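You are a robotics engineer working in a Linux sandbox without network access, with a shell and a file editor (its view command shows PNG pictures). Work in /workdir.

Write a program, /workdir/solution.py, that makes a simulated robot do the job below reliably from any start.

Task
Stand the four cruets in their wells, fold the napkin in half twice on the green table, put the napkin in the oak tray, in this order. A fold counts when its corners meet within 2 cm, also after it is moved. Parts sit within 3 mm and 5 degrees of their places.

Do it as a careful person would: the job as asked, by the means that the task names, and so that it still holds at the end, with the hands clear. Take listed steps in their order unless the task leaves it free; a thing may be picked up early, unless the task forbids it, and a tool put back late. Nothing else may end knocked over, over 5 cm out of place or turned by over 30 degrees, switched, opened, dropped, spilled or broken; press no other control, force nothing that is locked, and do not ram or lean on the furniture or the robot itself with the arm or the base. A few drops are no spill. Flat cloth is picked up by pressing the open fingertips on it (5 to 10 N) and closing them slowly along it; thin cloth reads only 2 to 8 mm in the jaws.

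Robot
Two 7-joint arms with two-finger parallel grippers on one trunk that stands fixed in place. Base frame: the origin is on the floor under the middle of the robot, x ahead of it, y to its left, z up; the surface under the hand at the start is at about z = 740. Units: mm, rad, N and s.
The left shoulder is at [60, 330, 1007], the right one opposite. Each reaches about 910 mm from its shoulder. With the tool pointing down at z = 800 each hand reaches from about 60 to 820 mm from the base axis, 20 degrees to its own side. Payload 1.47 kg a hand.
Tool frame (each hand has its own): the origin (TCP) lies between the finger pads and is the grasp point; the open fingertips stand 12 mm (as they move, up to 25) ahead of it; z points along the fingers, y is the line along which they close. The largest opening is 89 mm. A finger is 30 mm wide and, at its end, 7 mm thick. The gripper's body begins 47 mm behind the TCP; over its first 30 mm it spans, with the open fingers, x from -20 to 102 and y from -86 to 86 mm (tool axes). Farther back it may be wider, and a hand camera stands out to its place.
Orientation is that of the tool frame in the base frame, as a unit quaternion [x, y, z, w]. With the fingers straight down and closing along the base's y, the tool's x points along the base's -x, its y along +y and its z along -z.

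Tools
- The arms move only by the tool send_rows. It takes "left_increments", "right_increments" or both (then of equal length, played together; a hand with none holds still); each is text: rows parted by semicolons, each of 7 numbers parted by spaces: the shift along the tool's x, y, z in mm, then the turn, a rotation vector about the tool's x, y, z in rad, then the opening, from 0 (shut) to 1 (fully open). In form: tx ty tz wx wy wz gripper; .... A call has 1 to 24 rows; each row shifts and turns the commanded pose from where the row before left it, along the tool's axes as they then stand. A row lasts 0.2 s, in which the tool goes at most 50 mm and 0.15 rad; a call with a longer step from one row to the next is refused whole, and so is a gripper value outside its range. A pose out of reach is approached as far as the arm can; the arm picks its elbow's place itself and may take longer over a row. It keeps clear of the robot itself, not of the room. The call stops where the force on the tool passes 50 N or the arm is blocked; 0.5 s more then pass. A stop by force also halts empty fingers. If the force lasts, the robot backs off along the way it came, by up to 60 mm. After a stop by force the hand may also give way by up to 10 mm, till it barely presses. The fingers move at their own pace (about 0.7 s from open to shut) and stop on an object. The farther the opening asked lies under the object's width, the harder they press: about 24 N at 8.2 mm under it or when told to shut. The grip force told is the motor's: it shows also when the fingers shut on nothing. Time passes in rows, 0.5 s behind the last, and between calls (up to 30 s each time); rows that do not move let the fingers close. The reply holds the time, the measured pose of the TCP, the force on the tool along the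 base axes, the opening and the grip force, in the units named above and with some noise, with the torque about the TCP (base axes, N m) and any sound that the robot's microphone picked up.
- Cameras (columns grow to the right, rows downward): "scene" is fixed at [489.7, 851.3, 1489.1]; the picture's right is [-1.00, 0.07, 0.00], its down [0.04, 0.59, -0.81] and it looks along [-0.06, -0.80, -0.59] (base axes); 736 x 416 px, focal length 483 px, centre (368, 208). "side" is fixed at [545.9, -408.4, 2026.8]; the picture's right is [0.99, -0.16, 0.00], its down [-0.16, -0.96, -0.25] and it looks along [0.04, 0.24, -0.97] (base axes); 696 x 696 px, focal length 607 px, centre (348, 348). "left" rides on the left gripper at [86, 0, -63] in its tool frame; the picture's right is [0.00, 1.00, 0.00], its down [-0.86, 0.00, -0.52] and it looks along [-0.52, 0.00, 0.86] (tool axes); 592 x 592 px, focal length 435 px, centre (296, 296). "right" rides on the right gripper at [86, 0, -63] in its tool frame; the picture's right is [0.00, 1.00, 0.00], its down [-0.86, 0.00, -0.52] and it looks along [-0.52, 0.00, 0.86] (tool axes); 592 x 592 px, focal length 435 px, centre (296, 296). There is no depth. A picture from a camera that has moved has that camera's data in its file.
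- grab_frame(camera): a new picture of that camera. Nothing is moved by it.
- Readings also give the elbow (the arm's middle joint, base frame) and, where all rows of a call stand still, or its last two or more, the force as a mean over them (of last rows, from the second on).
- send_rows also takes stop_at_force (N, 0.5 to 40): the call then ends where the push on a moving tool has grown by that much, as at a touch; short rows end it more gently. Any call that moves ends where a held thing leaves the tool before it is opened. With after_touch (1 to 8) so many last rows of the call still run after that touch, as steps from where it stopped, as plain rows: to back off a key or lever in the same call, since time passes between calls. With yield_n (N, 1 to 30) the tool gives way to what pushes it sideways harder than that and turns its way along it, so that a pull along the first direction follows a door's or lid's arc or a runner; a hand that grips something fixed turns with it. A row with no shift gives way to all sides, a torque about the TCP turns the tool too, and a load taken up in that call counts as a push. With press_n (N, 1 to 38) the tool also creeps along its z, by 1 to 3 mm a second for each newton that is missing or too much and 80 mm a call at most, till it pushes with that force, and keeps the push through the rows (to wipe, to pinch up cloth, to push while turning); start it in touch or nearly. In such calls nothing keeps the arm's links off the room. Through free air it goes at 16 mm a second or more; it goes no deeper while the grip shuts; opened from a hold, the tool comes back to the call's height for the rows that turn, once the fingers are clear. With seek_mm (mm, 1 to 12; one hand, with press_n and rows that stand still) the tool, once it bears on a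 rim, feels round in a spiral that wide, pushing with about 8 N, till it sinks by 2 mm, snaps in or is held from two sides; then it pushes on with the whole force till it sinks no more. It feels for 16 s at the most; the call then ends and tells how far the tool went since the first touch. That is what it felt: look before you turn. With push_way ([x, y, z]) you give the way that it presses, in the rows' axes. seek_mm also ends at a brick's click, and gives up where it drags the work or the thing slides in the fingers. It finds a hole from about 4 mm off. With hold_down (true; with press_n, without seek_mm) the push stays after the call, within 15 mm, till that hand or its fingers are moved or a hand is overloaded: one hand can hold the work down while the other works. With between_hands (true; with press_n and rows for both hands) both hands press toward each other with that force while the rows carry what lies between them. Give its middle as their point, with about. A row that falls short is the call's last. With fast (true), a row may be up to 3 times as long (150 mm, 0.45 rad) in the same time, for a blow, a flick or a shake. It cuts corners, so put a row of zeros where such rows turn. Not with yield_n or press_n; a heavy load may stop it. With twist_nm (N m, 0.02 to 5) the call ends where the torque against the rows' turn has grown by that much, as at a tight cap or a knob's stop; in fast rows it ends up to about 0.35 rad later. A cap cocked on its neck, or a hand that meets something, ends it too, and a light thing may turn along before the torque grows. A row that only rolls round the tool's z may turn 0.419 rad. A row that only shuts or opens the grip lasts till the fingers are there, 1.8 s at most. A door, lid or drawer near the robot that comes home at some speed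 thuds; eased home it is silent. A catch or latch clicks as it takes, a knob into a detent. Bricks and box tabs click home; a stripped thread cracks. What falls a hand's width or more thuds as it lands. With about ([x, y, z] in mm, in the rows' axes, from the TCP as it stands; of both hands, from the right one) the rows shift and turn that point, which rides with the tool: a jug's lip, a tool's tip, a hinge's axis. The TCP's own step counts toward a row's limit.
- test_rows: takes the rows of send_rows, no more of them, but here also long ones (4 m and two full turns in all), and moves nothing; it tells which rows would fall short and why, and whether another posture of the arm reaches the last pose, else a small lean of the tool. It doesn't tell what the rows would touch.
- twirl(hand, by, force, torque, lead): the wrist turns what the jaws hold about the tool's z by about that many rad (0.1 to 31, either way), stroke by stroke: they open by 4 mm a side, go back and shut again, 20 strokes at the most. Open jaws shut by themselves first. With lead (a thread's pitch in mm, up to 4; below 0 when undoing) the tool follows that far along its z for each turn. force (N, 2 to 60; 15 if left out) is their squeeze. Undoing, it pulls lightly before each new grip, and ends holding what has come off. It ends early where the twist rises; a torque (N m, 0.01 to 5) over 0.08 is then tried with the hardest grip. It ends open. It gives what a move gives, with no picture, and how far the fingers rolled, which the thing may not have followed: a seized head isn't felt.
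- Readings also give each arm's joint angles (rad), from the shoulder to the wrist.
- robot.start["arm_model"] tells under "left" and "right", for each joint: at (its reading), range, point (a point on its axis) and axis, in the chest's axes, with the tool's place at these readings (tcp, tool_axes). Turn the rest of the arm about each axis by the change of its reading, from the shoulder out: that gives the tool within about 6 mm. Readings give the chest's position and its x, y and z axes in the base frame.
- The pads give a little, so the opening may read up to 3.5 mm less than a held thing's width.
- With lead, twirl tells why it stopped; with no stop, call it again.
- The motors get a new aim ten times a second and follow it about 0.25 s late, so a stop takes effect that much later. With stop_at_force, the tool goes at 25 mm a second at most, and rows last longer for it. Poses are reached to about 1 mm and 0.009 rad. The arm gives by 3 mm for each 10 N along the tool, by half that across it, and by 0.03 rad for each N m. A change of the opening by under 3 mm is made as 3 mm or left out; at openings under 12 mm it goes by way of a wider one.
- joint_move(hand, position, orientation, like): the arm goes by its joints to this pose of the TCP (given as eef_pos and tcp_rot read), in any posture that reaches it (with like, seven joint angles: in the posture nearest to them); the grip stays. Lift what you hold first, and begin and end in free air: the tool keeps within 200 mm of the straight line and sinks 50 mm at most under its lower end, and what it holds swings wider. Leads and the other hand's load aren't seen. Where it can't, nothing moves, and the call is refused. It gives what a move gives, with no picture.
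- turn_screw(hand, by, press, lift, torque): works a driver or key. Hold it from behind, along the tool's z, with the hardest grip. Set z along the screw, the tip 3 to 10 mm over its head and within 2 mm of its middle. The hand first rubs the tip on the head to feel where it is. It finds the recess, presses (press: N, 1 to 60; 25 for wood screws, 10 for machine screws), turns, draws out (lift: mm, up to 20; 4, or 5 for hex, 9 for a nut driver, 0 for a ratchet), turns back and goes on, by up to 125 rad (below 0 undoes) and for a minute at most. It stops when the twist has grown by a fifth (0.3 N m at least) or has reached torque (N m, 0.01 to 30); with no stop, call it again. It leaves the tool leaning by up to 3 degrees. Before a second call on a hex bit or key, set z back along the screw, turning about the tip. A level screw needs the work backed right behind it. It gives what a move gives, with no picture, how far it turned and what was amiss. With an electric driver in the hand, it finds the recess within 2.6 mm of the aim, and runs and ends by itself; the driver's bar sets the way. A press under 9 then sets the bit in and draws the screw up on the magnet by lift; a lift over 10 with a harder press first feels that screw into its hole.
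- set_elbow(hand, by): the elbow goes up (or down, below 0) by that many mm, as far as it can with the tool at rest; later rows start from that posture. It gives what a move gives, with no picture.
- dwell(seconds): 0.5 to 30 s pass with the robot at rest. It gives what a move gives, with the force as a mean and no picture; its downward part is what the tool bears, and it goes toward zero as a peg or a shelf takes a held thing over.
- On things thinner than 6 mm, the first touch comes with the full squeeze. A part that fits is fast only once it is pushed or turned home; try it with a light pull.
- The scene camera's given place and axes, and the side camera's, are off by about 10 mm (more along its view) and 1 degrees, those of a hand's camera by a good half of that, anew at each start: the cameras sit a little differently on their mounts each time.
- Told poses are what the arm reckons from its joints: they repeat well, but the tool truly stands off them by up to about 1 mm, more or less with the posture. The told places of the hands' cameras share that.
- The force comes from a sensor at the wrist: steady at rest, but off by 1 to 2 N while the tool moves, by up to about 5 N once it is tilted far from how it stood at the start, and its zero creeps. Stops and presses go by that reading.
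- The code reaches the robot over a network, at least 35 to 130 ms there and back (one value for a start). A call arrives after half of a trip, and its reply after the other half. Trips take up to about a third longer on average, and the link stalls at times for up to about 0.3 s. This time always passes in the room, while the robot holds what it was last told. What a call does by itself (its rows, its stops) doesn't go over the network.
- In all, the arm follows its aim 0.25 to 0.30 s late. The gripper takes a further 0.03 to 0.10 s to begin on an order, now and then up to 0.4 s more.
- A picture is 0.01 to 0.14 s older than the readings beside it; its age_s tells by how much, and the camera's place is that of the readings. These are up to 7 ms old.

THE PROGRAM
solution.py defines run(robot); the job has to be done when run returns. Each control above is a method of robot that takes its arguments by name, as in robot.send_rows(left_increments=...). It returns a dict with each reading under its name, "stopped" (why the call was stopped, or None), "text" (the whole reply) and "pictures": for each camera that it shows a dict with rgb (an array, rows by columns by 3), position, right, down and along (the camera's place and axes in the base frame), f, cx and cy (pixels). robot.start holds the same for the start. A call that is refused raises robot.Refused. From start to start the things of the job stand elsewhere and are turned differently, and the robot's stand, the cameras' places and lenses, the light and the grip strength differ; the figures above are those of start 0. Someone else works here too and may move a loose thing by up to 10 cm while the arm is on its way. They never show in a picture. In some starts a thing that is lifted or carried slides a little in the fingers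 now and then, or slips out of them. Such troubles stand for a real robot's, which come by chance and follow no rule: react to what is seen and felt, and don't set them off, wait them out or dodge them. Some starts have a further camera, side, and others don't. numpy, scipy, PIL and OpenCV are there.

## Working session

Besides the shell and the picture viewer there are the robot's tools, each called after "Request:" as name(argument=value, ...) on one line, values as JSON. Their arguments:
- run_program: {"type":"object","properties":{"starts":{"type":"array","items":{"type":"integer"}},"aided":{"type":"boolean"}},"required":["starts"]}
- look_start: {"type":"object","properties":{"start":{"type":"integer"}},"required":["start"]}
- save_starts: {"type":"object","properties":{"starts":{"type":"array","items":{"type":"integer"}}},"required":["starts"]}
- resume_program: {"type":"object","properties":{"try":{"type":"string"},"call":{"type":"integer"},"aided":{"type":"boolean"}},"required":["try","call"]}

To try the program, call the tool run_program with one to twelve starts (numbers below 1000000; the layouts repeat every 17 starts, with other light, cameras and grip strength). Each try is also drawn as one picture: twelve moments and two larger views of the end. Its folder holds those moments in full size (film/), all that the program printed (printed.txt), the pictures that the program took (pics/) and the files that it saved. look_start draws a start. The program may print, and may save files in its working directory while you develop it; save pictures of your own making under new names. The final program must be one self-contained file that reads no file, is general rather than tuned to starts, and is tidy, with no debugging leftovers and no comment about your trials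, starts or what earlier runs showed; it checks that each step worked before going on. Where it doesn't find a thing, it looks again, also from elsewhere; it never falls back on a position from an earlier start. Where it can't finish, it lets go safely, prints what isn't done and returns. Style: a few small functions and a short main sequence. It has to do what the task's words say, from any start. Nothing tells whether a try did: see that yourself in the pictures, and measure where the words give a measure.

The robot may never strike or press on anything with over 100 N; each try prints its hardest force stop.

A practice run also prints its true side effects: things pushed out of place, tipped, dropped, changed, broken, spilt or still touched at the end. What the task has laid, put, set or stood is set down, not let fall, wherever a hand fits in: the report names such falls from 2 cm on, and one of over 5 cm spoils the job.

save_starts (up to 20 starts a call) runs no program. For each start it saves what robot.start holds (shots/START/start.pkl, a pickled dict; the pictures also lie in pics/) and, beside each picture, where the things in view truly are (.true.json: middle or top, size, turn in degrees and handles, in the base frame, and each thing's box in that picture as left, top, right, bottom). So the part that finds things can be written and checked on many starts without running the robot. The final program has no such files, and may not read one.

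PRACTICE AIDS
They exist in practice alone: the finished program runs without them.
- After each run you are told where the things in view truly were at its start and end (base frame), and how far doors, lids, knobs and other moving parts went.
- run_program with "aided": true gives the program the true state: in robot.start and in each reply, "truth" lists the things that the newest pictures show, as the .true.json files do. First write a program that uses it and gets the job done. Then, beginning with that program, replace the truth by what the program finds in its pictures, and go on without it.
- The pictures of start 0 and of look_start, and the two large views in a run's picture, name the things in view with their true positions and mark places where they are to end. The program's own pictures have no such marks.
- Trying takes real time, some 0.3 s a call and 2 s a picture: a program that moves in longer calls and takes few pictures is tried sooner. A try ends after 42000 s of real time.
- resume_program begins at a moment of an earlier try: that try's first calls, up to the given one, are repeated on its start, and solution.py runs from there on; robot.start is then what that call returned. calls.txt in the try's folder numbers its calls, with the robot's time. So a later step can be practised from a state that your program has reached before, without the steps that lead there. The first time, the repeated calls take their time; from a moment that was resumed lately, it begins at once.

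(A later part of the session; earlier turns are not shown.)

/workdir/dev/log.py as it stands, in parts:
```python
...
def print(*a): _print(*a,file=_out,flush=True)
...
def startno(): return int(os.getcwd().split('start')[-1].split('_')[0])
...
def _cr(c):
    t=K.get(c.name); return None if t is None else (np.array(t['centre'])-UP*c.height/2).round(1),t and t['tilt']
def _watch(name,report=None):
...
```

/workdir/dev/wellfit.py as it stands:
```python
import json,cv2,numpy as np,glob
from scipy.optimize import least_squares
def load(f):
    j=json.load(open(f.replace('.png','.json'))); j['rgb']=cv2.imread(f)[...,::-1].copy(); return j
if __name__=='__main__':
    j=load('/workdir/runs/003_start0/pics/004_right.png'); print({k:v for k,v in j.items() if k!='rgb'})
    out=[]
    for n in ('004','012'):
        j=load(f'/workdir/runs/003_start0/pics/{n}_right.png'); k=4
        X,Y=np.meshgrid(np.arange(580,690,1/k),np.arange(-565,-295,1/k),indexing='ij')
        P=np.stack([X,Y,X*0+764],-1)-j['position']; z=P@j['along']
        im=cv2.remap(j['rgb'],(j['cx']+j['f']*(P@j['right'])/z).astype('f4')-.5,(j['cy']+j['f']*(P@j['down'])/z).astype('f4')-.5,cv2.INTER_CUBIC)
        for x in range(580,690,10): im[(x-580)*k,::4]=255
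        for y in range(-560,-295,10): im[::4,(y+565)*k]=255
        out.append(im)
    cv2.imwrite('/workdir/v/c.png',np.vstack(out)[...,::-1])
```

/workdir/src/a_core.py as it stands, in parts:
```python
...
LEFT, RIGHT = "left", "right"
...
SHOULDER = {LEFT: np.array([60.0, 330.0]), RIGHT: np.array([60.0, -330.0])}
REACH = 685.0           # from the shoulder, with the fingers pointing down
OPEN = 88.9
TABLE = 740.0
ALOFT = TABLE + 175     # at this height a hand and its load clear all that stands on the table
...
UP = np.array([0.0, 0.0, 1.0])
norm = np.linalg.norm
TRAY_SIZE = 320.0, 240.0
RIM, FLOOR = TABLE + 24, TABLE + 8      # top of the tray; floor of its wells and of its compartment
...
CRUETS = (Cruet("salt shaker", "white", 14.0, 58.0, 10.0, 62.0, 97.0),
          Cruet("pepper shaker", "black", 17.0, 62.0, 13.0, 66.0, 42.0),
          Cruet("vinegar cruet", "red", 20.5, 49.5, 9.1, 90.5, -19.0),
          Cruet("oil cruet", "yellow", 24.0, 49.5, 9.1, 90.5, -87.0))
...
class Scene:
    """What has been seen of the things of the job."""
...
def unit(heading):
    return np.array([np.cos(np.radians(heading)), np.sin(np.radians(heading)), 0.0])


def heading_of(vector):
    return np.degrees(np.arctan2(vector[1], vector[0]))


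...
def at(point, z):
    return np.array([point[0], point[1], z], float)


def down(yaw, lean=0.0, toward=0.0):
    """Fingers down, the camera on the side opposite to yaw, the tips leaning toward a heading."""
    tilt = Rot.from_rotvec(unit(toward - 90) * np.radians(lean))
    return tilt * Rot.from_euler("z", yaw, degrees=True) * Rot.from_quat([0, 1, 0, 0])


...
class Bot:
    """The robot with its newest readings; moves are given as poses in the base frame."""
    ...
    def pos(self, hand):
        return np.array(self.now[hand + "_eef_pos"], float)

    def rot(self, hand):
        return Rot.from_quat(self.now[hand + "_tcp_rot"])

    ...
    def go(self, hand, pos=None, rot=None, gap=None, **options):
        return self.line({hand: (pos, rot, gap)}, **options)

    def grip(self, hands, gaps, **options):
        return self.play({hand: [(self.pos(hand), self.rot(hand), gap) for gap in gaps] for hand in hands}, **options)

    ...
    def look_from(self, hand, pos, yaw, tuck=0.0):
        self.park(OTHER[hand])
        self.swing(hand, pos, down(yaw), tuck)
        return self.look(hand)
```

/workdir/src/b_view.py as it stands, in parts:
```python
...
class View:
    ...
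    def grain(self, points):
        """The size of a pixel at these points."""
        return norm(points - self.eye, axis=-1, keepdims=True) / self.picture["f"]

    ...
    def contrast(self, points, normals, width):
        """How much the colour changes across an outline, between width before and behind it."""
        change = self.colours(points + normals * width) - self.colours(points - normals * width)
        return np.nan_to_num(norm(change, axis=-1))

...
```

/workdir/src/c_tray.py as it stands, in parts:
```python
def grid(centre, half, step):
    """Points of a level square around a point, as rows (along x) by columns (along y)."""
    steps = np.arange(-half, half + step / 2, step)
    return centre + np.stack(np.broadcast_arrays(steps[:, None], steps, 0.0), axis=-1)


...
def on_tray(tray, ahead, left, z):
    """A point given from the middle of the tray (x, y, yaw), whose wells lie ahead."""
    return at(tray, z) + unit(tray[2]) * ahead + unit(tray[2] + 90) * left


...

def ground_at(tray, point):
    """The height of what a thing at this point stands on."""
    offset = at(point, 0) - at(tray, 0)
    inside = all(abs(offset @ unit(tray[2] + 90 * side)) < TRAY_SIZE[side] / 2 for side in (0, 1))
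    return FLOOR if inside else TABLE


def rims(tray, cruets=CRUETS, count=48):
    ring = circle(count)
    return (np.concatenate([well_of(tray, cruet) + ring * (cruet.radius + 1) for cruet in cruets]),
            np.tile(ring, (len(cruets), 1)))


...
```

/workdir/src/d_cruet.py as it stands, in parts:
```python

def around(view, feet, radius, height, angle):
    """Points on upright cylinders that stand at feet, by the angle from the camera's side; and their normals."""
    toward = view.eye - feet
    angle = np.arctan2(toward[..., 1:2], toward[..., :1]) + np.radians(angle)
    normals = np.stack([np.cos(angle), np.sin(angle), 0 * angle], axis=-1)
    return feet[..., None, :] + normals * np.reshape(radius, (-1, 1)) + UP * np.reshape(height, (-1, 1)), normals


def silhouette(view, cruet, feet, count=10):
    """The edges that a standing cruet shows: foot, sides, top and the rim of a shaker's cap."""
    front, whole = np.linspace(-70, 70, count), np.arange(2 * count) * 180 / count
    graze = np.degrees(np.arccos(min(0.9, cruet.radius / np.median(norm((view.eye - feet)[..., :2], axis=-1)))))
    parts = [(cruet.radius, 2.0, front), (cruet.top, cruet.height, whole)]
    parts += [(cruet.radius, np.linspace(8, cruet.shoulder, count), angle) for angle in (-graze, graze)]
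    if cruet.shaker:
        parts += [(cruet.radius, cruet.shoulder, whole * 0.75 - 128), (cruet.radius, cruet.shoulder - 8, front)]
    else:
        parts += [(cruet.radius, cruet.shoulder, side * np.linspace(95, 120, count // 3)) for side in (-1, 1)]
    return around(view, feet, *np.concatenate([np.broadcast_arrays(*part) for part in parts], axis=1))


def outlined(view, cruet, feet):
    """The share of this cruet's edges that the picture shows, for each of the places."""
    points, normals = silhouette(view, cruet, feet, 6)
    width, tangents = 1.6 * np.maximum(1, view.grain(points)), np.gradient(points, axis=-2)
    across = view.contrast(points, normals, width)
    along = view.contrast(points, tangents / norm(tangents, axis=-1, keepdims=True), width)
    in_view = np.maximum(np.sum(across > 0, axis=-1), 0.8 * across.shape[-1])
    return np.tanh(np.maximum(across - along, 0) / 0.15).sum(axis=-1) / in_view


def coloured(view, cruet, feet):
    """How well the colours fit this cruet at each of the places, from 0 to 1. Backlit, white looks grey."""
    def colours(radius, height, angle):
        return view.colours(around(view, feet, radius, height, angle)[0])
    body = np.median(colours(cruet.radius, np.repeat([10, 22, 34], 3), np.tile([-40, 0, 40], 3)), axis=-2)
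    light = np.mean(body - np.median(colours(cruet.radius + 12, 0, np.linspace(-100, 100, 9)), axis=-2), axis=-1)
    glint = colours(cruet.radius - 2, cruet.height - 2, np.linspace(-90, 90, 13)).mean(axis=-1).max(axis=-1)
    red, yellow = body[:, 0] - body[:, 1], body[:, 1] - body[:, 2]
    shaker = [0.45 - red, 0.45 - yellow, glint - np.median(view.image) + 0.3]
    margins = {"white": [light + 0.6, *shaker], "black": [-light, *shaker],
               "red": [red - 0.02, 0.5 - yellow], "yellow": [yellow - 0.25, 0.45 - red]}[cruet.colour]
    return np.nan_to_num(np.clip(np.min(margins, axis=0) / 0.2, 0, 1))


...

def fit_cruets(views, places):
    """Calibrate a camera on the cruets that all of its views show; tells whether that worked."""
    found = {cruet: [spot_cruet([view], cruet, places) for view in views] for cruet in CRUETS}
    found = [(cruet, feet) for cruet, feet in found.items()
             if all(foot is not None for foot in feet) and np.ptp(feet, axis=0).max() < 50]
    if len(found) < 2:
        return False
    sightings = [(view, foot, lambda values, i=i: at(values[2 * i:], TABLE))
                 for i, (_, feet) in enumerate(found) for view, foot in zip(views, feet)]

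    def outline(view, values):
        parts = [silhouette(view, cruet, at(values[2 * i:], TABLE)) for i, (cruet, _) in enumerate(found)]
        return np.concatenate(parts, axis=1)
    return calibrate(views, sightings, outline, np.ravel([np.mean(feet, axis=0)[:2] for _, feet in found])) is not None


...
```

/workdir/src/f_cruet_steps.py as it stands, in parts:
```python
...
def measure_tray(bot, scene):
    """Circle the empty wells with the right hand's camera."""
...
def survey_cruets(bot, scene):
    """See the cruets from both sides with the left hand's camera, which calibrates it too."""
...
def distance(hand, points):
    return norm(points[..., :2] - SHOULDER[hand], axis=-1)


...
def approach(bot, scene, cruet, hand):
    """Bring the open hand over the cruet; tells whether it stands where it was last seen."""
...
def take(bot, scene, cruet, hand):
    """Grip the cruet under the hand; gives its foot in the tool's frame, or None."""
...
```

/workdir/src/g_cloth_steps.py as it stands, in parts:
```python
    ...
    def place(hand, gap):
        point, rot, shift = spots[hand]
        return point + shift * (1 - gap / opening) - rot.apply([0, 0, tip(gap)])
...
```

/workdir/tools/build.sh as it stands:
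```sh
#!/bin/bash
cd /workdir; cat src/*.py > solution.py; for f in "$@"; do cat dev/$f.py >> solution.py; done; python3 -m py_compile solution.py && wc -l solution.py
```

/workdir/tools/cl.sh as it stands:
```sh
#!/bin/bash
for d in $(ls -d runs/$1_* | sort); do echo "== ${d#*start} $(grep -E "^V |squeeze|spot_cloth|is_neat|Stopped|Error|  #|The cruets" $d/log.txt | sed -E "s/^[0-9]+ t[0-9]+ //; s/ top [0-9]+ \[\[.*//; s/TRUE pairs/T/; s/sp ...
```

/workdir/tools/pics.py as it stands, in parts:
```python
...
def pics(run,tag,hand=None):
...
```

```bash
cd /workdir; for s in 3189 3194; do echo == $s; cat runs/019_start$s/log.txt | cut -c1-200; done
```

```text
== 3189
7 t9 find_tray [ 406.1 -475.     0. ] [-3.9  5.   0. ]
21 t26 measure_tray [ 410.1 -479.2    0.2] [0.1 0.8 0.2] [ 0.3 -0.1  7.3  8.2 -5.5  2.9]
31 t41 survey_cruets [-0.5  4.7 16.7 11.2 -1.7 -1.5] ('oil', [-0.5, -0.9]) ('vin', [-0.3, -1.1]) ('pep', [-1.6, 0.7]) ('sal', [-1.5, 1.0])
37 t58 approach sal right True [467.3  99.8 740. ] [468.  98. 741.] 3
43 t65 take sal right [-1.3 -0.4 50.1] 27.3 [-0.1  1. ]
45 t66 secure True
48 t70 secure True
56 t80 sink True hold [-1.3 -0.3 48.2] z 2.9 xy [ 0.2 -0.7] el [202.0, -219.1, 1243.9]
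59 t82 stands_in sal
59 t82 insert sal True [  0.  -2. -16.] 0
63 t88 approach pep right True [371.5  80.4 740. ] [372.  79. 741.] 2
69 t95 take pep right [-0.2 -0.1 49.9] 33.9 [0.2 1.4]
71 t96 secure True
  # 73 98.2 ['carry:pep'] ['stopped in row 6 (right hand): the held thing left the tool; the commanded pose is now the measured one']
75 t100 set_down [444.2 -57.5 740. ]
75 t100 insert pep False [-158.  516.    2.] 2
81 t106 approach pep right False [430.7 -31.5 740. ] [434. -54. 724.] 90
86 t111 approach pep right True [428.3 -47.4 740. ] [434. -54. 724.] 90
93 t122 take pep right None 60.0 None
98 t125 approach pep right True [432.6 -39.9 740. ] [434. -53. 724.] 90
105 t136 take pep right None 60.0 None
110 t139 approach pep right True [431.2 -29.1 740. ] [432. -52. 724.] 90
117 t149 take pep right None 60.0 None
122 t153 approach pep right True [421.3 -29.5 740. ] [420. -54. 724.] 90
129 t164 take pep right None 60.0 None
134 t168 approach pep right True [413.5 -32.2 740. ] [415. -55. 724.] 90
  # 139 174.9 ['take:pep'] ['stopped in row 2 (right hand): the force on the tool passed its limit at 50 N (the readings are from after the']
141 t178 take pep right None 60.0 None
146 t181 approach pep right True [421.  -32.6 740. ] [421. -56. 724.] 90
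153 t192 take pep right None 60.0 None
158 t196 approach pep right True [426. -34. 740.] [427. -55. 724.] 90
165 t206 take pep right None 60.0 None
170 t210 approach pep right True [437.3 -32.  740. ] [437. -54. 724.] 90
177 t220 take pep right None 59.7 None
182 t223 approach pep right True [441.2 -33.2 740. ] [445. -55. 724.] 90
189 t233 take pep right None 60.0 None
194 t237 approach pep right False [467.9 -33.4 740. ] [468. -55. 724.] 90
Stopped: the pepper shaker could not be brought to its well. Not done: stand the cruets in their wells; fold the napkin in half; fold it in half again; put it in the tray.
END real 866 t 240.2 TRUE pairs 339 325 all 473 top 752 [[610, -209], [539, 119], [220, 59], [277, -273]]
== 3194
9 t11 find_tray [ 410.9 -388.7   -0.1] [ 0.9 -8.7 -0.1]
23 t28 measure_tray [ 411.2 -380.8    0.4] [ 1.2 -0.8  0.4] [ 0.9 -7.3  8.   0.4 -1.3  7.3]
33 t43 survey_cruets [-6.1  4.1 -2.7  5.7 -5.9 -5.9] ('oil', [0.0, 0.7]) ('vin', [0.2, 0.1]) ('pep', [0.2, 0.3]) ('sal', [-0.6, 0.8])
37 t57 approach sal left True [734.3 236.3 740. ] [736. 235. 740.] 0
43 t63 take sal left [-0.5 -1.4 49.6] 27.6 [-1.3  1.7]
45 t64 secure True
48 t68 secure True
51 t73 set_down [520.2 100.1 740. ]
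58 t82 approach sal right True [522.7  97.  740. ] [522.  97. 741.] 0
64 t89 take sal right [-0.3  0.5 49.7] 28.1 [ 1.2 -0.5]
66 t89 secure True
69 t92 secure True
77 t103 sink True hold [-0.3  0.5 50.6] z -1.4 xy [ 1.1 -0.1] el [178.9, -194.0, 1244.0]
80 t105 stands_in sal
80 t105 insert sal True [  1.   1. -16.] 0
84 t111 approach pep left True [494.  252.4 740. ] [496. 252. 740.] 0
90 t117 take pep left [ 0.6 -1.2 49.8] 33.1 [-2.3  0.3]
92 t118 secure True
  # 93 119.6 ['carry:pep'] ['stopped in row 3 (left hand): the held thing left the tool; the commanded pose is now the measured one']
95 t122 set_down [493.8 254.1 740. ]
100 t125 approach pep left False [505.1 218.3 740. ] [511. 196. 724.] 90
103 t128 approach pep left False [478.6 213.8 740. ] [511. 196. 724.] 90
107 t131 approach pep left True [470.4 212.7 740. ] [511. 196. 724.] 90
114 t140 take pep left None 60.0 None
121 t150 approach pep right False [517.2 210.  740. ] [514. 191. 724.] 90
131 t163 approach pep left False [517.3 189.3 740. ] [514. 191. 724.] 90
134 t166 approach pep left True [528.3 174.6 740. ] [514. 191. 724.] 90
  # 139 173.2 ['take:pep'] ['stopped in row 2 (left hand): the held thing left the tool; the commanded pose is now the measured one']
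141 t176 take pep left None 60.0 None
146 t179 approach pep left False [468.9 196.1 740. ] [501. 190. 724.] 90
153 t190 approach pep right True [475.5 190.7 740. ] [501. 190. 724.] 90
160 t200 take pep right None 60.0 None
163 t202 approach pep right True [471.5 192.9 740. ] [514. 207. 724.] 90
170 t211 take pep right None 60.0 None
173 t213 approach pep right False [510.5 170.9 740. ] [508. 200. 724.] 90
177 t219 approach pep right False [487.5 214.4 740. ] [508. 200. 724.] 90
Stopped: the pepper shaker could not be brought to its well. Not done: stand the cruets in their wells; fold the napkin in half; fold it in half again; put it in the tray.
END real 697 t 223.3 TRUE pairs 339 336 all 475 top 750 [[617, -167], [553, 163], [223, 98], [283, -227]]
```

View /workdir/runs/019_start3189/film.png

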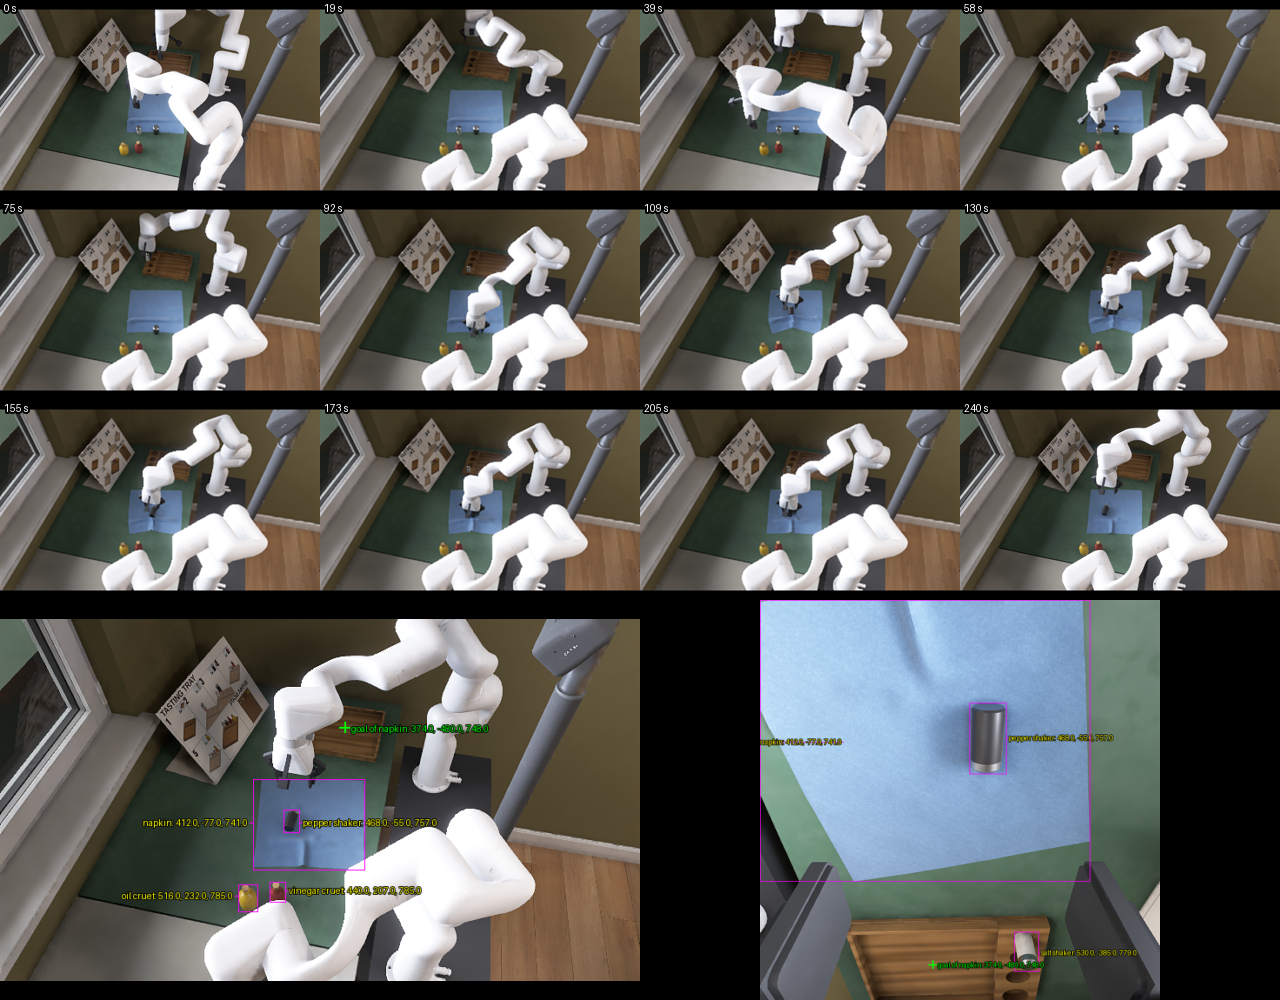

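```bash
cd /workdir; for d in runs/01[2349]_*; do n=$(grep -cE "left the tool|secure False" $d/log.txt); t=$(grep -cE "\] (8[0-9]|9[0-9])$" $d/log.txt); [ $n -gt 0 ] && echo "$d n=$n toppled=$t $(grep -E "left the tool|secure False" $d/log.txt | head -3 | sed -E 's/; the commanded.*//; s/the held thing left the tool/LEFT/' | cut -c1-110 | tr '\n' '|')"; done; ls -d runs/01[2349]_* | wc -l
```

```text
runs/012_start1700 n=1 toppled=0   # 67 98.2 ['stopped in row 2 (right hand): LEFT|
runs/013_start2016 n=1 toppled=0   # 173 308.5 ['take:vin'] ['stopped in row 1 (right hand): LEFT|
runs/014_start2028 n=2 toppled=0   # 99 131.2 ['carry:pep'] ['stopped in row 5 (left hand): LEFT|171 t222 secure False 40.3 0.1 [381.6 186.2 815.4] [382.  187.  740.8] 0|
runs/019_start3181 n=1 toppled=0 115 t163 secure False 34.1 8.8 [319.  178.7 815.4] [320. 179. 740.] 0|
runs/019_start3189 n=1 toppled=11   # 73 98.2 ['carry:pep'] ['stopped in row 6 (right hand): LEFT|
runs/019_start3194 n=2 toppled=11   # 93 119.6 ['carry:pep'] ['stopped in row 3 (left hand): LEFT|  # 139 173.2 ['take:pep'] ['stopped in row 2 (left hand): LEFT|
44
```

```bash
cd /workdir; tools/cl.sh 019 60 | sed -E 's/^(== [0-9]+) /\1 /' | cut -c1-420; cat tools/pics.py | head -40; cat tools/mont.py
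```

```text
== 3179 [326 337 332 340.] 0.89 T 339 336 all 475; 2.0 2.0;[338 167 337 169.] 0.93 T 3 2 all 338;ok; 2.8 3.6;[168 168 172 168.] 0.92 T 15 5 all 17;ok; 3.6;[175 172 174 167.] 1.00 T 3 2 all 5;The cruets stand in their wells and the folded napkin lies i;
== 3180 [326 337 332 339.] 0.91 T 339 336 all 476; 2.0 2.0;[338 166 337 169.] 0.97 T 2 2 all 338;ok; 3.2 4.1;[170 167 171 167.] 0.93 T 11 2 all 11;ok; 3.5;[174 164 174 169.] 0.89 T 4 1 all 5;The cruets stand in their wells and the folded napkin lies i;
== 3181 [332 336 327 340.] 0.90 T 339 336 all 475; 1.9 1.9;[339 167 338 169.] 0.98 T 2 2 all 337;ok; 3.1 3.6;[169 169 170 168.] 0.95 T 8 3 all 9;ok; 3.1;[176 173 173 162.] 0.92 T 1 2 all 6;The cruets stand in their wells and the folded napkin lies i;
== 3183 [334 338 327 340.] 0.82 T 340 336 all 476; 2.0 2.0;[339 167 338 169.] 0.94 T 1 3 all 337;ok; 2.9 3.6;[169 168 170 167.] 0.95 T 10 3 all 13;ok; 3.6;[176 172 175 164.] 0.94 T 3 3 all 5;The cruets stand in their wells and the folded napkin lies i;
== 3188 [329 334 331 340.] 0.89 T 339 335 all 475; 2.0 2.0;[338 167 338 169.] 0.97 T 3 1 all 338;ok; 3.7 3.7;[170 169 171 167.] 0.95 T 13 3 all 13;ok; 3.7;[176 173 173 166.] 0.96 T 3 1 all 6;The cruets stand in their wells and the folded napkin lies i;
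== 3189   # 73 98.2 ['carry:pep'] ['stopped in row 6 (right hand): t;  # 139 174.9 ['take:pep'] ['stopped in row 2 (right hand): ;Stopped: the pepper shaker could not be brought to its well ;
== 3190 [330 336 332 341.] 0.91 T 338 336 all 475; 2.1 2.1;[338 167 338 169.] 0.98 T 1 2 all 338;ok; 3.6 4.0;[170 168 170 168.] 0.93 T 11 3 all 11;ok; 4.0;[175 173 174 163.] 0.93 T 2 2 all 5;The cruets stand in their wells and the folded napkin lies i;
== 3191 [331 337 328 341.] 0.88 T 339 336 all 475; 1.9 1.9;[338 166 339 171.] 0.99 T 2 2 all 338;ok; 2.9 5.1;[170 168 171 168.] 0.93 T 11 3 all 11;ok; 3.2;[175 171 176 164.] 0.93 T 4 1 all 5;The cruets stand in their wells and the folded napkin lies i;
== 3192 [326 337 332 340.] 0.89 T 339 336 all 475; 2.0 2.0;[338 168 338 169.] 0.94 T 1 3 all 338;ok; 3.2 3.5;[170 168 170 167.] 0.97 T 10 2 all 11;ok; 3.5;[175 172 175 165.] 0.93 T 4 1 all 4;The cruets stand in their wells and the folded napkin lies i;
== 3193 [331 335 332 340.] 0.89 T 339 337 all 476; 2.0 2.0;[338 168 338 169.] 0.94 T 3 2 all 339;ok; 2.8 3.6;[170 168 171 166.] 0.95 T 8 2 all 9;ok; 3.2;[175 171 175 166.] 0.96 T 4 1 all 5;The cruets stand in their wells and the folded napkin lies i;
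== 3194   # 93 119.6 ['carry:pep'] ['stopped in row 3 (left hand): t;  # 139 173.2 ['take:pep'] ['stopped in row 2 (left hand): t;Stopped: the pepper shaker could not be brought to its well ;
== 3195 [330 338 332 341.] 0.88 T 339 335 all 475; 2.0 2.0;[338 166 338 170.] 0.97 T 2 1 all 338;ok; 3.2 3.6;[170 170 171 167.] 0.97 T 9 4 all 11;ok; 4.1;[176 173 175 164.] 0.94 T 5 2 all 5;The cruets stand in their wells and the folded napkin lies i;
import json,glob,sys
def pics(run,tag,hand=None):
    out=[]
    for d in sorted(glob.glob(f'/workdir/runs/{run}')):
        try: M=json.load(open(d+'/meta.json'))
        except Exception: continue
        F={h:sorted(glob.glob(f'{d}/pics/*_{h}.png'),key=lambda f:int(f.split('/')[-1].split('_')[0]))[1:] for h in('left','right','scene')}
        for m in M:
            if not F[m['hand']]: continue
            m['file']=F[m['hand']].pop(0); m['dir']=d
            if m['tag'].startswith(tag) and hand in(None,m['hand']): out.append(m)
    return out
if __name__=='__main__':
    print(' '.join(m['file'].replace('/workdir/','') for m in pics(*sys.argv[1:])))
import sys,cv2,numpy as np
out=sys.argv[1]; cols=int(sys.argv[2]); w=int(sys.argv[3]); fs=sys.argv[4:]
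ims=[]
for f in fs:
    im=cv2.imread(f)
    if im is None: continue
    im=cv2.resize(im,(w,int(im.shape[0]*w/im.shape[1])),interpolation=cv2.INTER_AREA if w<im.shape[1] else cv2.INTER_CUBIC)
    cv2.putText(im,f[-28:],(4,14),0,0.45,(0,255,255),1)
    ims.append(im)
h=max(i.shape[0] for i in ims)
ims=[np.pad(i,((0,h-i.shape[0]),(0,0),(0,0))) for i in ims]
while len(ims)%cols: ims.append(np.zeros_like(ims[0]))
cv2.imwrite(out,np.vstack([np.hstack(ims[i:i+cols]) for i in range(0,len(ims),cols)]))
```

```bash
cd /workdir; python3 - <<'E'
import sys; sys.path[:0]=['tools']
from pics import pics
for run in ('019_start3189','019_start3194'):
    M=pics(run,'')
    for m in M:
        t=[t for t in m['truth'] if t['name']=='pepper shaker']
        if t and t[0]['tilt']>45: print(run,m['call'],m['hand'],m['pos'],m['file'].split('/')[-1],t[0] if m['call']<100 else '')
E
python3 - <<'E'
import pickle,glob
s=pickle.load(open(sorted(glob.glob('/workdir/shots/*/start.pkl'))[0],'rb'))
print(s['arm_model']['right'])
E
```

```text
019_start3189 79 right [443.6, -57.5, 861.9] 095_right.png {'name': 'pepper shaker', 'centre': [434.0, -54.0, 757.0], 'size': [34.0, 34.0, 66.0], 'yaw': 14.0, 'tilt': 90, 'foot_top_z': [734.0, 781.0]}
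019_start3189 81 right [445.2, -57.8, 989.9] 097_right.png {'name': 'pepper shaker', 'centre': [434.0, -54.0, 757.0], 'size': [34.0, 34.0, 66.0], 'yaw': 14.0, 'tilt': 90, 'foot_top_z': [734.0, 781.0]}
019_start3189 84 right [430.3, -30.1, 863.1] 101_right.png {'name': 'pepper shaker', 'centre': [434.0, -54.0, 757.0], 'size': [34.0, 34.0, 66.0], 'yaw': 14.0, 'tilt': 90, 'foot_top_z': [734.0, 781.0]}
019_start3189 86 right [432.0, -32.7, 989.3] 103_right.png {'name': 'pepper shaker', 'centre': [434.0, -54.0, 757.0], 'size': [34.0, 34.0, 66.0], 'yaw': 14.0, 'tilt': 90, 'foot_top_z': [734.0, 781.0]}
019_start3189 89 right [428.0, -47.8, 789.0] 107_right.png {'name': 'pepper shaker', 'centre': [434.0, -54.0, 757.0], 'size': [34.0, 34.0, 66.0], 'yaw': 14.0, 'tilt': 90, 'foot_top_z': [734.0, 781.0]}
019_start3189 96 right [428.0, -48.8, 861.7] 115_right.png {'name': 'pepper shaker', 'centre': [434.0, -53.0, 757.0], 'size': [34.0, 34.0, 66.0], 'yaw': 0.0, 'tilt': 90, 'foot_top_z': [733.0, 781.0]}
019_start3189 98 right [427.4, -46.6, 990.0] 117_right.png {'name': 'pepper shaker', 'centre': [434.0, -53.0, 757.0], 'size': [34.0, 34.0, 66.0], 'yaw': 0.0, 'tilt': 90, 'foot_top_z': [733.0, 781.0]}
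019_start3189 101 right [432.5, -39.4, 790.2] 121_right.png 
019_start3189 108 right [433.2, -39.8, 861.7] 129_right.png 
019_start3189 110 right [432.2, -40.1, 989.8] 131_right.png 
019_start3189 113 right [431.0, -29.5, 789.4] 134_right.png 
019_start3189 120 right [431.2, -28.8, 862.0] 142_right.png 
019_start3189 122 right [431.5, -29.5, 990.8] 144_right.png 
019_start3189 125 right [422.0, -29.6, 790.6] 148_right.png 
019_start3189 132 right [420.7, -29.8, 861.3] 156_right.png 
019_start3189 134 right [421.2, -28.8, 990.6] 158_right.png 
019_start3189 137 right [413.8, -31.5, 789.8] 161_right.png 
019_start3189 144 right [414.7, -33.7, 862.0] 169_right.png 
019_start3189 146 right [411.9, -30.9, 990.2] 171_right.png 
019_start3189 149 right [420.4, -32.9, 789.3] 175_right.png 
019_start3189 156 right [421.0, -33.0, 861.1] 183_right.png 
019_start3189 158 right [420.5, -32.8, 990.5] 185_right.png 
019_start3189 161 right [425.9, -33.6, 789.5] 188_right.png 
019_start3189 168 right [426.4, -34.0, 862.6] 196_right.png 
019_start3189 170 right [425.0, -33.5, 989.3] 198_right.png 
019_start3189 173 right [437.6, -30.9, 790.5] 201_right.png 
019_start3189 180 right [437.5, -32.9, 861.6] 209_right.png 
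019_start3189 182 right [437.6, -31.5, 990.9] 211_right.png 
019_start3189 185 right [440.5, -32.8, 789.6] 214_right.png 
019_start3189 192 right [440.8, -34.7, 861.6] 222_right.png 
019_start3189 194 right [440.3, -31.6, 990.7] 224_right.png 
019_start3194 98 left [494.0, 253.9, 861.9] 118_left.png {'name': 'pepper shaker', 'centre': [511.0, 196.0, 757.0], 'size': [34.0, 34.0, 66.0], 'yaw': -164.0, 'tilt': 90, 'foot_top_z': [737.0, 777.0]}
019_start3194 100 left [493.4, 255.0, 989.9] 120_left.png 
019_start3194 103 left [504.8, 219.0, 862.9] 123_left.png 
019_start3194 107 left [479.2, 214.0, 861.9] 128_left.png 
019_start3194 110 left [469.9, 212.4, 789.0] 131_left.png 
019_start3194 121 right [470.2, 213.1, 862.7] 144_right.png 
019_start3194 129 left [516.8, 210.5, 861.9] 153_left.png 
019_start3194 131 left [516.1, 209.7, 990.3] 156_left.png 
019_start3194 134 left [517.4, 189.4, 862.0] 159_left.png 
019_start3194 137 left [527.3, 174.4, 790.0] 162_left.png 
019_start3194 144 left [528.5, 175.7, 862.5] 170_left.png 
019_start3194 146 left [527.3, 175.1, 989.8] 172_left.png 
019_start3194 153 right [467.9, 196.6, 861.7] 180_right.png 
019_start3194 156 right [476.5, 190.6, 791.7] 184_right.png 
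019_start3194 163 right [475.6, 191.6, 863.3] 191_right.png 
019_start3194 166 right [471.9, 193.9, 793.3] 195_right.png 
019_start3194 173 right [472.3, 192.9, 861.7] 202_right.png 
019_start3194 177 right [511.4, 170.8, 861.6] 207_right.png 
{'at': [1.44443, -0.47647, -0.832, 2.00573, -0.34802, 1.47568, -2.43543], 'range': [[-3.05433, 3.05433], [-2.02458, 2.05949], [-3.05433, 3.05433], [-0.05236, 3.15905], [-3.05433, 3.05433], [-1.65806, 3.10669], [-3.05433, 3.05433]], 'point': [[60.0, -330.0, 0.0], [60.0, -330.0, 0.0], [43.1, -463.3, 260.4], [85.5, -437.0, 276.6], [367.4, -231.6, 316.9], [367.4, -231.6, 316.9], [425.4, -182.3, 219.9]], 'axis': [[0.0, 0.0, 1.0], [-0.992, 0.126, 0.0], [-0.0578, -0.455, 0.8886], [-0.5853, 0.7365, 0.3391], [0.7579, 0.6456, -0.0942], [-0.6485, 0.7612, -0.0004], [0.0008, 0.0002, -1.0]], 'slides': [False, False, False, False, False, False, False], 'tcp': [425.5, -182.2, 70.1], 'tool_axes': [[-1.0, 0.0006, -0.0008], [0.0006, 1.0, 0.0002], [0.0008, 0.0002, -1.0]]}
```

```bash
cd /workdir; cp -r src src_bak_019; python3 - <<'E'
s=open('src/c_tray.py').read()
old=s[s.index('def ground_at'):s.index('def rims')]
s=s.replace(old,'''def ground_at(tray, points):
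    """The height of what things at these points stand on."""
    offsets = points[..., :2] - tray[:2]
    inside = [abs(offsets @ unit(tray[2] + 90 * side)[:2]) < TRAY_SIZE[side] / 2 for side in (0, 1)]
    return np.where(np.all(inside, axis=0), FLOOR, TABLE)


''')
open('src/c_tray.py','w').write(s)

s=open('src/d_cruet.py').read()
old=s[s.index('def around'):s.index('def silhouette')]
s=s.replace(old,'''def around(view, feet, radius, height, angle, axis=UP):
    """Points on cylinders that rise from feet, by the angle from the camera's side; and their normals."""
    side = np.cross(axis, view.eye - feet)[..., None, :]
    side, angle = side / norm(side, axis=-1, keepdims=True), np.radians(np.reshape(angle, (-1, 1)))
    normals = np.cross(side, axis) * np.cos(angle) + side * np.sin(angle)
    return feet[..., None, :] + normals * np.reshape(radius, (-1, 1)) + axis * np.reshape(height, (-1, 1)), normals


''')
old=s[s.index('def outlined'):s.index('def coloured')]
s=s.replace(old,'''def fallen_silhouette(view, cruet, feet, axis):
    """The edges that a cruet on its side shows: its flanks, both ends and the rim of its cap or cork."""
    heights, arc = np.linspace(4, cruet.height - 5, 9), np.linspace(-60, 60, 6)
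    radii = np.interp(heights, [cruet.shoulder, cruet.shoulder + 22], [cruet.radius, cruet.top])
    flanks = [around(view, feet, radii, heights, np.full(9, angle), axis) for angle in (-87, 87)]
    rings = (cruet.radius, 0), (cruet.top, cruet.height), (cruet.radius if cruet.shaker else cruet.top, cruet.height - 12)
    ends = [around(view, feet, radius, height, arc, axis)[0] for radius, height in rings]
    return np.concatenate(flanks + [(points, np.broadcast_to(axis, points.shape)) for points in ends], axis=-2)


def edge_share(view, points, normals):
    """The share of an outline that the picture shows."""
    width, tangents = 1.6 * np.maximum(1, view.grain(points)), np.gradient(points, axis=-2)
    across = view.contrast(points, normals, width)
    along = view.contrast(points, tangents / norm(tangents, axis=-1, keepdims=True), width)
    in_view = np.maximum(np.sum(across > 0, axis=-1), 0.8 * across.shape[-1])
    return np.tanh(np.maximum(across - along, 0) / 0.15).sum(axis=-1) / in_view


def outlined(view, cruet, feet):
    return edge_share(view, *silhouette(view, cruet, feet, 6))


''')
s=s.replace('def coloured(view, cruet, feet):','def coloured(view, cruet, feet, axis=UP):').replace('return view.colours(around(view, feet, radius, height, angle)[0])','return view.colours(around(view, feet, radius, height, angle, axis)[0])')
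s=s.replace('def fit_cruets(','''def fallen_likeness(views, cruet, feet, axis):
    """How much the pictures look like this cruet lying with its foot at each of the places, from 0 to 1."""
    score = np.zeros(len(feet))
    flanks = [view.contrast(*around(view, feet, cruet.radius, 25, [-90, 90], axis), 5) for view in views]
    likely = np.mean(np.minimum(flanks, 0.2), axis=(0, 2)) > 0.14
    for view in views * int(likely.any()):
        share = edge_share(view, *fallen_silhouette(view, cruet, feet[likely], axis))
        score[likely] += share * coloured(view, cruet, feet[likely], axis) / len(views)
    return score


def spot_fallen(views, cruet, places):
    """A cruet on its side at one of these places: how alike it looks, its foot and the heading of its top."""
    def best(middles, headings):
        scores = np.array([fallen_likeness(views, cruet, middles - unit(heading) * 30, unit(heading)) for heading in headings])
        heading, middle = np.unravel_index(scores.argmax(), scores.shape)
        return scores.max(), middles[middle], headings[heading]
    _, middle, heading = best(places + UP * cruet.radius, np.arange(0, 360, 10))
    score, middle, heading = best(grid(middle, 9, 1.0).reshape(-1, 3), heading + np.add.outer([0, 180], np.arange(-12, 13, 3)).ravel())
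    return score, middle - unit(heading) * 30, heading


def fit_cruets(''')
open('src/d_cruet.py','w').write(s)
E
cat > dev/e13.py <<'E'


def _views(bot, hand, place):
    bearing = heading_of(place[:2] - SHOULDER[hand])
    base = at(SHOULDER[hand], 1050) + unit(bearing) * min(distance(hand, place) - 40, 540)
    spots = [base + unit(bearing + turn) * 90 for turn in (-90, 90)]
    return [bot.look_from(hand, pos, heading_of(place - pos), 60 * (hand == RIGHT)) for pos in spots]
_watch('_views')
def _run(robot):
    rng=np.random.default_rng(startno())
    bot,scene=Bot(robot),Scene(); measure_tray(bot,scene); survey_cruets(bot,scene)
    for i,c in enumerate(rng.permutation(CRUETS)):
        for _ in range(3):
            hand = RIGHT if distance(RIGHT, scene.feet[c]) <= REACH else LEFT
            hold = take(bot, scene, c, hand) if approach(bot, scene, c, hand) else None
            if hold is not None: break
        if hold is None: continue
        goal=bot.pos(hand) if i%2 else on_tray(scene.tray,-70+60*i,250+60*i if hand==RIGHT else 400,790)
        bot.go(hand,at(bot.pos(hand),ALOFT if i%2==0 else 810))
        if i%2==0: bot.go(hand,at(goal,ALOFT))
        toward=heading_of(bot.rot(hand).apply([1,0,0]))+rng.uniform(-50,50)
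        bot.go(hand,None,Rot.from_rotvec(unit(toward-90)*np.radians(50))*bot.rot(hand)); bot.go(hand,at(goal,800))
        bot.grip([hand],[OPEN]*4); place=bot.pos(hand); bot.go(hand,at(place,ALOFT)); bot.go(hand,None,down(heading_of(-bot.rot(hand).apply([1,0,0]))))
        _stack.append('fall:'+c.name[:3]); _views(bot,hand,place+np.r_[rng.uniform(-50,50,2),0]); _stack.pop()
        print(c.name,hand,place,*_cr(c))
    _stack.append('all'); _views(bot,LEFT,np.array([500,250,740.])); _views(bot,RIGHT,np.array([480,30,740.]))
E
tools/build.sh log e13; sed -n 1,200p dev/wellfit.py | grep -n "def load" -A6
```

```text
1120 solution.py
3:def load(f):
4-    j=json.load(open(f.replace('.png','.json'))); j['rgb']=cv2.imread(f)[...,::-1].copy(); return j
5-if __name__=='__main__':
6-    j=load('/workdir/runs/003_start0/pics/004_right.png'); print({k:v for k,v in j.items() if k!='rgb'})
7-    out=[]
8-    for n in ('004','012'):
9-        j=load(f'/workdir/runs/003_start0/pics/{n}_right.png'); k=4
```

Request:
run_program(starts=[3196,3197,3198,3199,3201,3203,3206,3208], aided=true)

```text
start 3196: the program ran to its end; ended at 224 s after 130 calls; force stops 0; side effects: none; picture: runs/020_start3196/film.png
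truly, at the start (base frame, mm): salt shaker middle [670.0, 241.0, 771.0], turned 95.0 degrees; pepper shaker middle [401.0, 217.0, 773.0], turned 11.0 degrees; vinegar cruet middle [487.0, 240.0, 785.0], turned -128.0 degrees; oil cruet middle [587.0, 194.0, 785.0], turned 138.0 degrees; napkin middle [531.0, -85.0, 741.0], its own corners [[723.0, -226.0, 741.0], [671.0, 106.0, 741.0], [339.0, 54.0, 741.0], [387.0, -273.0, 741.0]], 100% lying open; green table top [695.0, -133.0, 740.0], turned 90.0 degrees; oak tray top [474.0, -430.0, 748.0], turned 90.0 degrees; oak tray middle [510.0, -430.0, 752.0], turned -90.0 degrees
truly, at the end (base frame, mm): salt shaker middle [438.0, -32.0, 754.0], turned 88.0 degrees; pepper shaker middle [375.0, 212.0, 757.0], turned 8.0 degrees; vinegar cruet middle [551.0, -28.0, 761.0], turned -113.0 degrees; oil cruet middle [567.0, 280.0, 764.0], turned -93.0 degrees; napkin middle [531.0, -84.0, 741.0], its own corners [[723.0, -226.0, 741.0], [671.0, 107.0, 741.0], [339.0, 54.0, 741.0], [387.0, -273.0, 741.0]], 100% lying open; green table top [695.0, -133.0, 740.0], turned 90.0 degrees; oak tray top [474.0, -430.0, 748.0], turned 90.0 degrees

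start 3197: the program ran to its end; ended at 216 s after 130 calls; force stops 0; side effects: none; picture: runs/020_start3197/film.png
truly, at the start (base frame, mm): salt shaker middle [371.0, 152.0, 771.0], turned -142.0 degrees; pepper shaker middle [664.0, 115.0, 773.0], turned 132.0 degrees; vinegar cruet middle [674.0, 187.0, 785.0], turned 78.0 degrees; oil cruet middle [439.0, 161.0, 785.0], turned 8.0 degrees; napkin middle [467.0, -134.0, 741.0], its own corners [[650.0, -287.0, 741.0], [619.0, 48.0, 741.0], [284.0, 17.0, 741.0], [312.0, -313.0, 741.0]], 100% lying open; green table top [645.0, -183.0, 740.0], turned 90.0 degrees; oak tray top [424.0, -480.0, 748.0], turned 90.0 degrees; oak tray middle [460.0, -480.0, 752.0], turned -90.0 degrees
truly, at the end (base frame, mm): salt shaker middle [381.0, 157.0, 754.0], turned -87.0 degrees; pepper shaker middle [387.0, -65.0, 757.0], turned 155.0 degrees; vinegar cruet middle [660.0, 244.0, 761.0], turned -90.0 degrees; oil cruet middle [470.0, -145.0, 764.0], turned 21.0 degrees; napkin middle [467.0, -133.0, 741.0], its own corners [[650.0, -287.0, 741.0], [619.0, 49.0, 741.0], [284.0, 17.0, 741.0], [312.0, -313.0, 741.0]], 100% lying open; green table top [645.0, -183.0, 740.0], turned 90.0 degrees; oak tray top [424.0, -480.0, 748.0], turned 90.0 degrees

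start 3198: the program ran to its end; ended at 216 s after 130 calls; force stops 0; side effects: none; picture: runs/020_start3198/film.png
truly, at the start (base frame, mm): salt shaker middle [296.0, 328.0, 771.0], turned -48.0 degrees; pepper shaker middle [296.0, 390.0, 773.0], turned -177.0 degrees; vinegar cruet middle [480.0, 376.0, 785.0], turned 64.0 degrees; oil cruet middle [706.0, 302.0, 785.0], turned 84.0 degrees; napkin middle [445.0, 82.0, 741.0], its own corners [[636.0, -60.0, 741.0], [586.0, 272.0, 741.0], [254.0, 222.0, 741.0], [300.0, -106.0, 741.0]], 100% lying open; green table top [595.0, 17.0, 740.0], turned 90.0 degrees; oak tray top [374.0, -280.0, 748.0], turned 90.0 degrees; oak tray middle [410.0, -280.0, 752.0], turned -90.0 degrees; tray leaflet middle [816.0, -183.0, 873.0], turned -99.0 degrees
truly, at the end (base frame, mm): salt shaker middle [312.0, 339.0, 771.0], turned -43.0 degrees; pepper shaker middle [342.0, 103.0, 757.0], turned 179.0 degrees; vinegar cruet middle [469.0, 379.0, 761.0], turned 94.0 degrees; oil cruet middle [422.0, 110.0, 764.0], turned 64.0 degrees; napkin middle [445.0, 82.0, 741.0], its own corners [[636.0, -60.0, 741.0], [586.0, 273.0, 741.0], [254.0, 222.0, 741.0], [300.0, -106.0, 741.0]], 100% lying open; green table top [595.0, 17.0, 740.0], turned 90.0 degrees; oak tray top [374.0, -280.0, 748.0], turned 90.0 degrees

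start 3199: the program ran to its end; ended at 184 s after 113 calls; force stops 0; side effects: none; picture: runs/020_start3199/film.png
truly, at the start (base frame, mm): salt shaker middle [350.0, 285.0, 771.0], turned 160.0 degrees; pepper shaker middle [638.0, 226.0, 773.0], turned -82.0 degrees; vinegar cruet middle [701.0, 211.0, 785.0], turned -20.0 degrees; oil cruet middle [471.0, 261.0, 785.0], turned -67.0 degrees; napkin middle [494.0, -27.0, 741.0], its own corners [[690.0, -162.0, 741.0], [627.0, 168.0, 741.0], [298.0, 106.0, 741.0], [356.0, -219.0, 741.0]], 100% lying open; green table top [695.0, -83.0, 740.0], turned 90.0 degrees; oak tray top [474.0, -380.0, 748.0], turned 90.0 degrees; oak tray middle [510.0, -380.0, 752.0], turned -90.0 degrees
truly, at the end (base frame, mm): salt shaker middle [603.0, -33.0, 754.0], turned -12.0 degrees; pepper shaker middle [592.0, 238.0, 757.0], turned -103.0 degrees; vinegar cruet middle [697.0, 223.0, 761.0], turned -64.0 degrees; oil cruet middle [426.0, 25.0, 764.0], turned -110.0 degrees; napkin middle [494.0, -27.0, 741.0], its own corners [[690.0, -162.0, 741.0], [628.0, 169.0, 741.0], [298.0, 106.0, 741.0], [356.0, -219.0, 741.0]], 100% lying open; green table top [695.0, -83.0, 740.0], turned 90.0 degrees; oak tray top [474.0, -380.0, 748.0], turned 90.0 degrees; oak tray middle [510.0, -380.0, 752.0], turned -90.0 degrees; tray leaflet middle [867.0, -306.0, 873.0], turned -92.0 degrees

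start 3201: the program ran to its end; ended at 222 s after 138 calls; force stops 0; side effects: none; picture: runs/020_start3201/film.png
truly, at the start (base frame, mm): salt shaker middle [573.0, 268.0, 771.0], turned 22.0 degrees; pepper shaker middle [443.0, 366.0, 773.0], turned 58.0 degrees; vinegar cruet middle [382.0, 187.0, 785.0], turned 175.0 degrees; oil cruet middle [310.0, 232.0, 785.0], turned -35.0 degrees; napkin middle [445.0, -18.0, 741.0], its own corners [[636.0, -160.0, 741.0], [586.0, 173.0, 741.0], [254.0, 122.0, 741.0], [300.0, -205.0, 741.0]], 100% lying open; green table top [595.0, -83.0, 740.0], turned 90.0 degrees; oak tray top [374.0, -380.0, 748.0], turned 90.0 degrees; oak tray middle [410.0, -380.0, 752.0], turned -90.0 degrees; tray leaflet middle [770.0, -246.0, 873.0], turned -98.0 degrees
truly, at the end (base frame, mm): salt shaker middle [563.0, 244.0, 754.0], turned -115.0 degrees; pepper shaker middle [326.0, 58.0, 757.0], turned 108.0 degrees; vinegar cruet middle [450.0, -28.0, 761.0], turned -136.0 degrees; oil cruet middle [334.0, 208.0, 764.0], turned -6.0 degrees; napkin middle [444.0, -18.0, 741.0], its own corners [[636.0, -160.0, 741.0], [586.0, 173.0, 741.0], [253.0, 122.0, 741.0], [300.0, -206.0, 741.0]], 100% lying open; green table top [595.0, -83.0, 740.0], turned 90.0 degrees; oak tray top [374.0, -380.0, 748.0], turned 90.0 degrees

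start 3203: the program ran to its end; ended at 219 s after 136 calls; force stops 0; side effects: none; picture: runs/020_start3203/film.png
truly, at the start (base frame, mm): salt shaker middle [503.0, 254.0, 771.0], turned 40.0 degrees; pepper shaker middle [486.0, 147.0, 773.0], turned 158.0 degrees; vinegar cruet middle [672.0, 227.0, 785.0], turned -104.0 degrees; oil cruet middle [411.0, 114.0, 785.0], turned 61.0 degrees; napkin middle [595.0, -68.0, 741.0], its own corners [[786.0, -210.0, 741.0], [736.0, 123.0, 741.0], [404.0, 72.0, 741.0], [450.0, -255.0, 741.0]], 100% lying open; green table top [745.0, -133.0, 740.0], turned 90.0 degrees; oak tray top [524.0, -430.0, 748.0], turned 90.0 degrees; oak tray middle [560.0, -430.0, 752.0], turned -90.0 degrees
truly, at the end (base frame, mm): salt shaker middle [501.0, 298.0, 754.0], turned 106.0 degrees; pepper shaker middle [618.0, -86.0, 757.0], turned -136.0 degrees; vinegar cruet middle [471.0, -9.0, 761.0], turned -86.0 degrees; oil cruet middle [452.0, 92.0, 764.0], turned 96.0 degrees; napkin middle [595.0, -67.0, 741.0], its own corners [[786.0, -210.0, 741.0], [736.0, 123.0, 741.0], [403.0, 73.0, 741.0], [450.0, -255.0, 741.0]], 100% lying open; green table top [745.0, -133.0, 740.0], turned 90.0 degrees; oak tray top [524.0, -430.0, 748.0], turned 90.0 degrees

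start 3206: the program ran to its end; ended at 220 s after 138 calls; force stops 0; side effects: none; picture: runs/020_start3206/film.png
truly, at the start (base frame, mm): salt shaker middle [468.0, 98.0, 772.0], turned -145.0 degrees; pepper shaker middle [372.0, 78.0, 774.0], turned -16.0 degrees; vinegar cruet middle [440.0, 207.0, 785.0], turned 92.0 degrees; oil cruet middle [517.0, 232.0, 785.0], turned -21.0 degrees; napkin middle [410.0, -78.0, 742.0], its own corners [[610.0, -204.0, 741.0], [540.0, 114.0, 741.0], [213.0, 50.0, 741.0], [278.0, -273.0, 741.0]], 98% lying open; green table top [595.0, -183.0, 740.0], turned 90.0 degrees; oak tray top [374.0, -480.0, 748.0], turned 90.0 degrees; tray leaflet middle [811.0, -373.0, 873.0], turned -99.0 degrees; oak tray middle [410.0, -480.0, 752.0], turned -90.0 degrees
truly, at the end (base frame, mm): salt shaker middle [478.0, 77.0, 754.0], turned 165.0 degrees; pepper shaker middle [446.0, -124.0, 757.0], turned -49.0 degrees; vinegar cruet middle [442.0, 189.0, 761.0], turned 12.0 degrees; oil cruet middle [309.0, -70.0, 764.0], turned -74.0 degrees; napkin middle [409.0, -76.0, 741.0], its own corners [[610.0, -204.0, 741.0], [536.0, 123.0, 741.0], [210.0, 51.0, 741.0], [278.0, -273.0, 741.0]], 100% lying open; green table top [595.0, -183.0, 740.0], turned 90.0 degrees; oak tray top [374.0, -480.0, 748.0], turned 90.0 degrees

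start 3208: the program ran to its end; ended at 230 s after 140 calls; force stops 0; side effects: tt vinegar on the floor; picture: runs/020_start3208/film.png
truly, at the start (base frame, mm): salt shaker middle [403.0, 198.0, 771.0], turned -10.0 degrees; pepper shaker middle [772.0, 210.0, 773.0], turned -160.0 degrees; vinegar cruet middle [435.0, 279.0, 785.0], turned -93.0 degrees; oil cruet middle [553.0, 280.0, 785.0], turned 90.0 degrees; napkin middle [595.0, -18.0, 741.0], its own corners [[786.0, -160.0, 741.0], [736.0, 173.0, 741.0], [404.0, 122.0, 741.0], [450.0, -205.0, 741.0]], 100% lying open; green table top [745.0, -83.0, 740.0], turned 90.0 degrees; oak tray top [524.0, -380.0, 748.0], turned 90.0 degrees; oak tray middle [560.0, -380.0, 752.0], turned -90.0 degrees; tray leaflet middle [935.0, -325.0, 873.0], turned -95.0 degrees
truly, at the end (base frame, mm): salt shaker middle [627.0, 4.0, 754.0], turned -18.0 degrees; pepper shaker middle [505.0, 16.0, 757.0], turned -108.0 degrees; vinegar cruet middle [487.0, 320.0, 21.0], turned 110.0 degrees; oil cruet middle [502.0, 214.0, 764.0], turned -110.0 degrees; napkin middle [595.0, -18.0, 741.0], its own corners [[786.0, -160.0, 741.0], [736.0, 173.0, 741.0], [404.0, 122.0, 741.0], [450.0, -205.0, 741.0]], 100% lying open; green table top [745.0, -83.0, 740.0], turned 90.0 degrees; oak tray top [524.0, -380.0, 748.0], turned 90.0 degrees
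```

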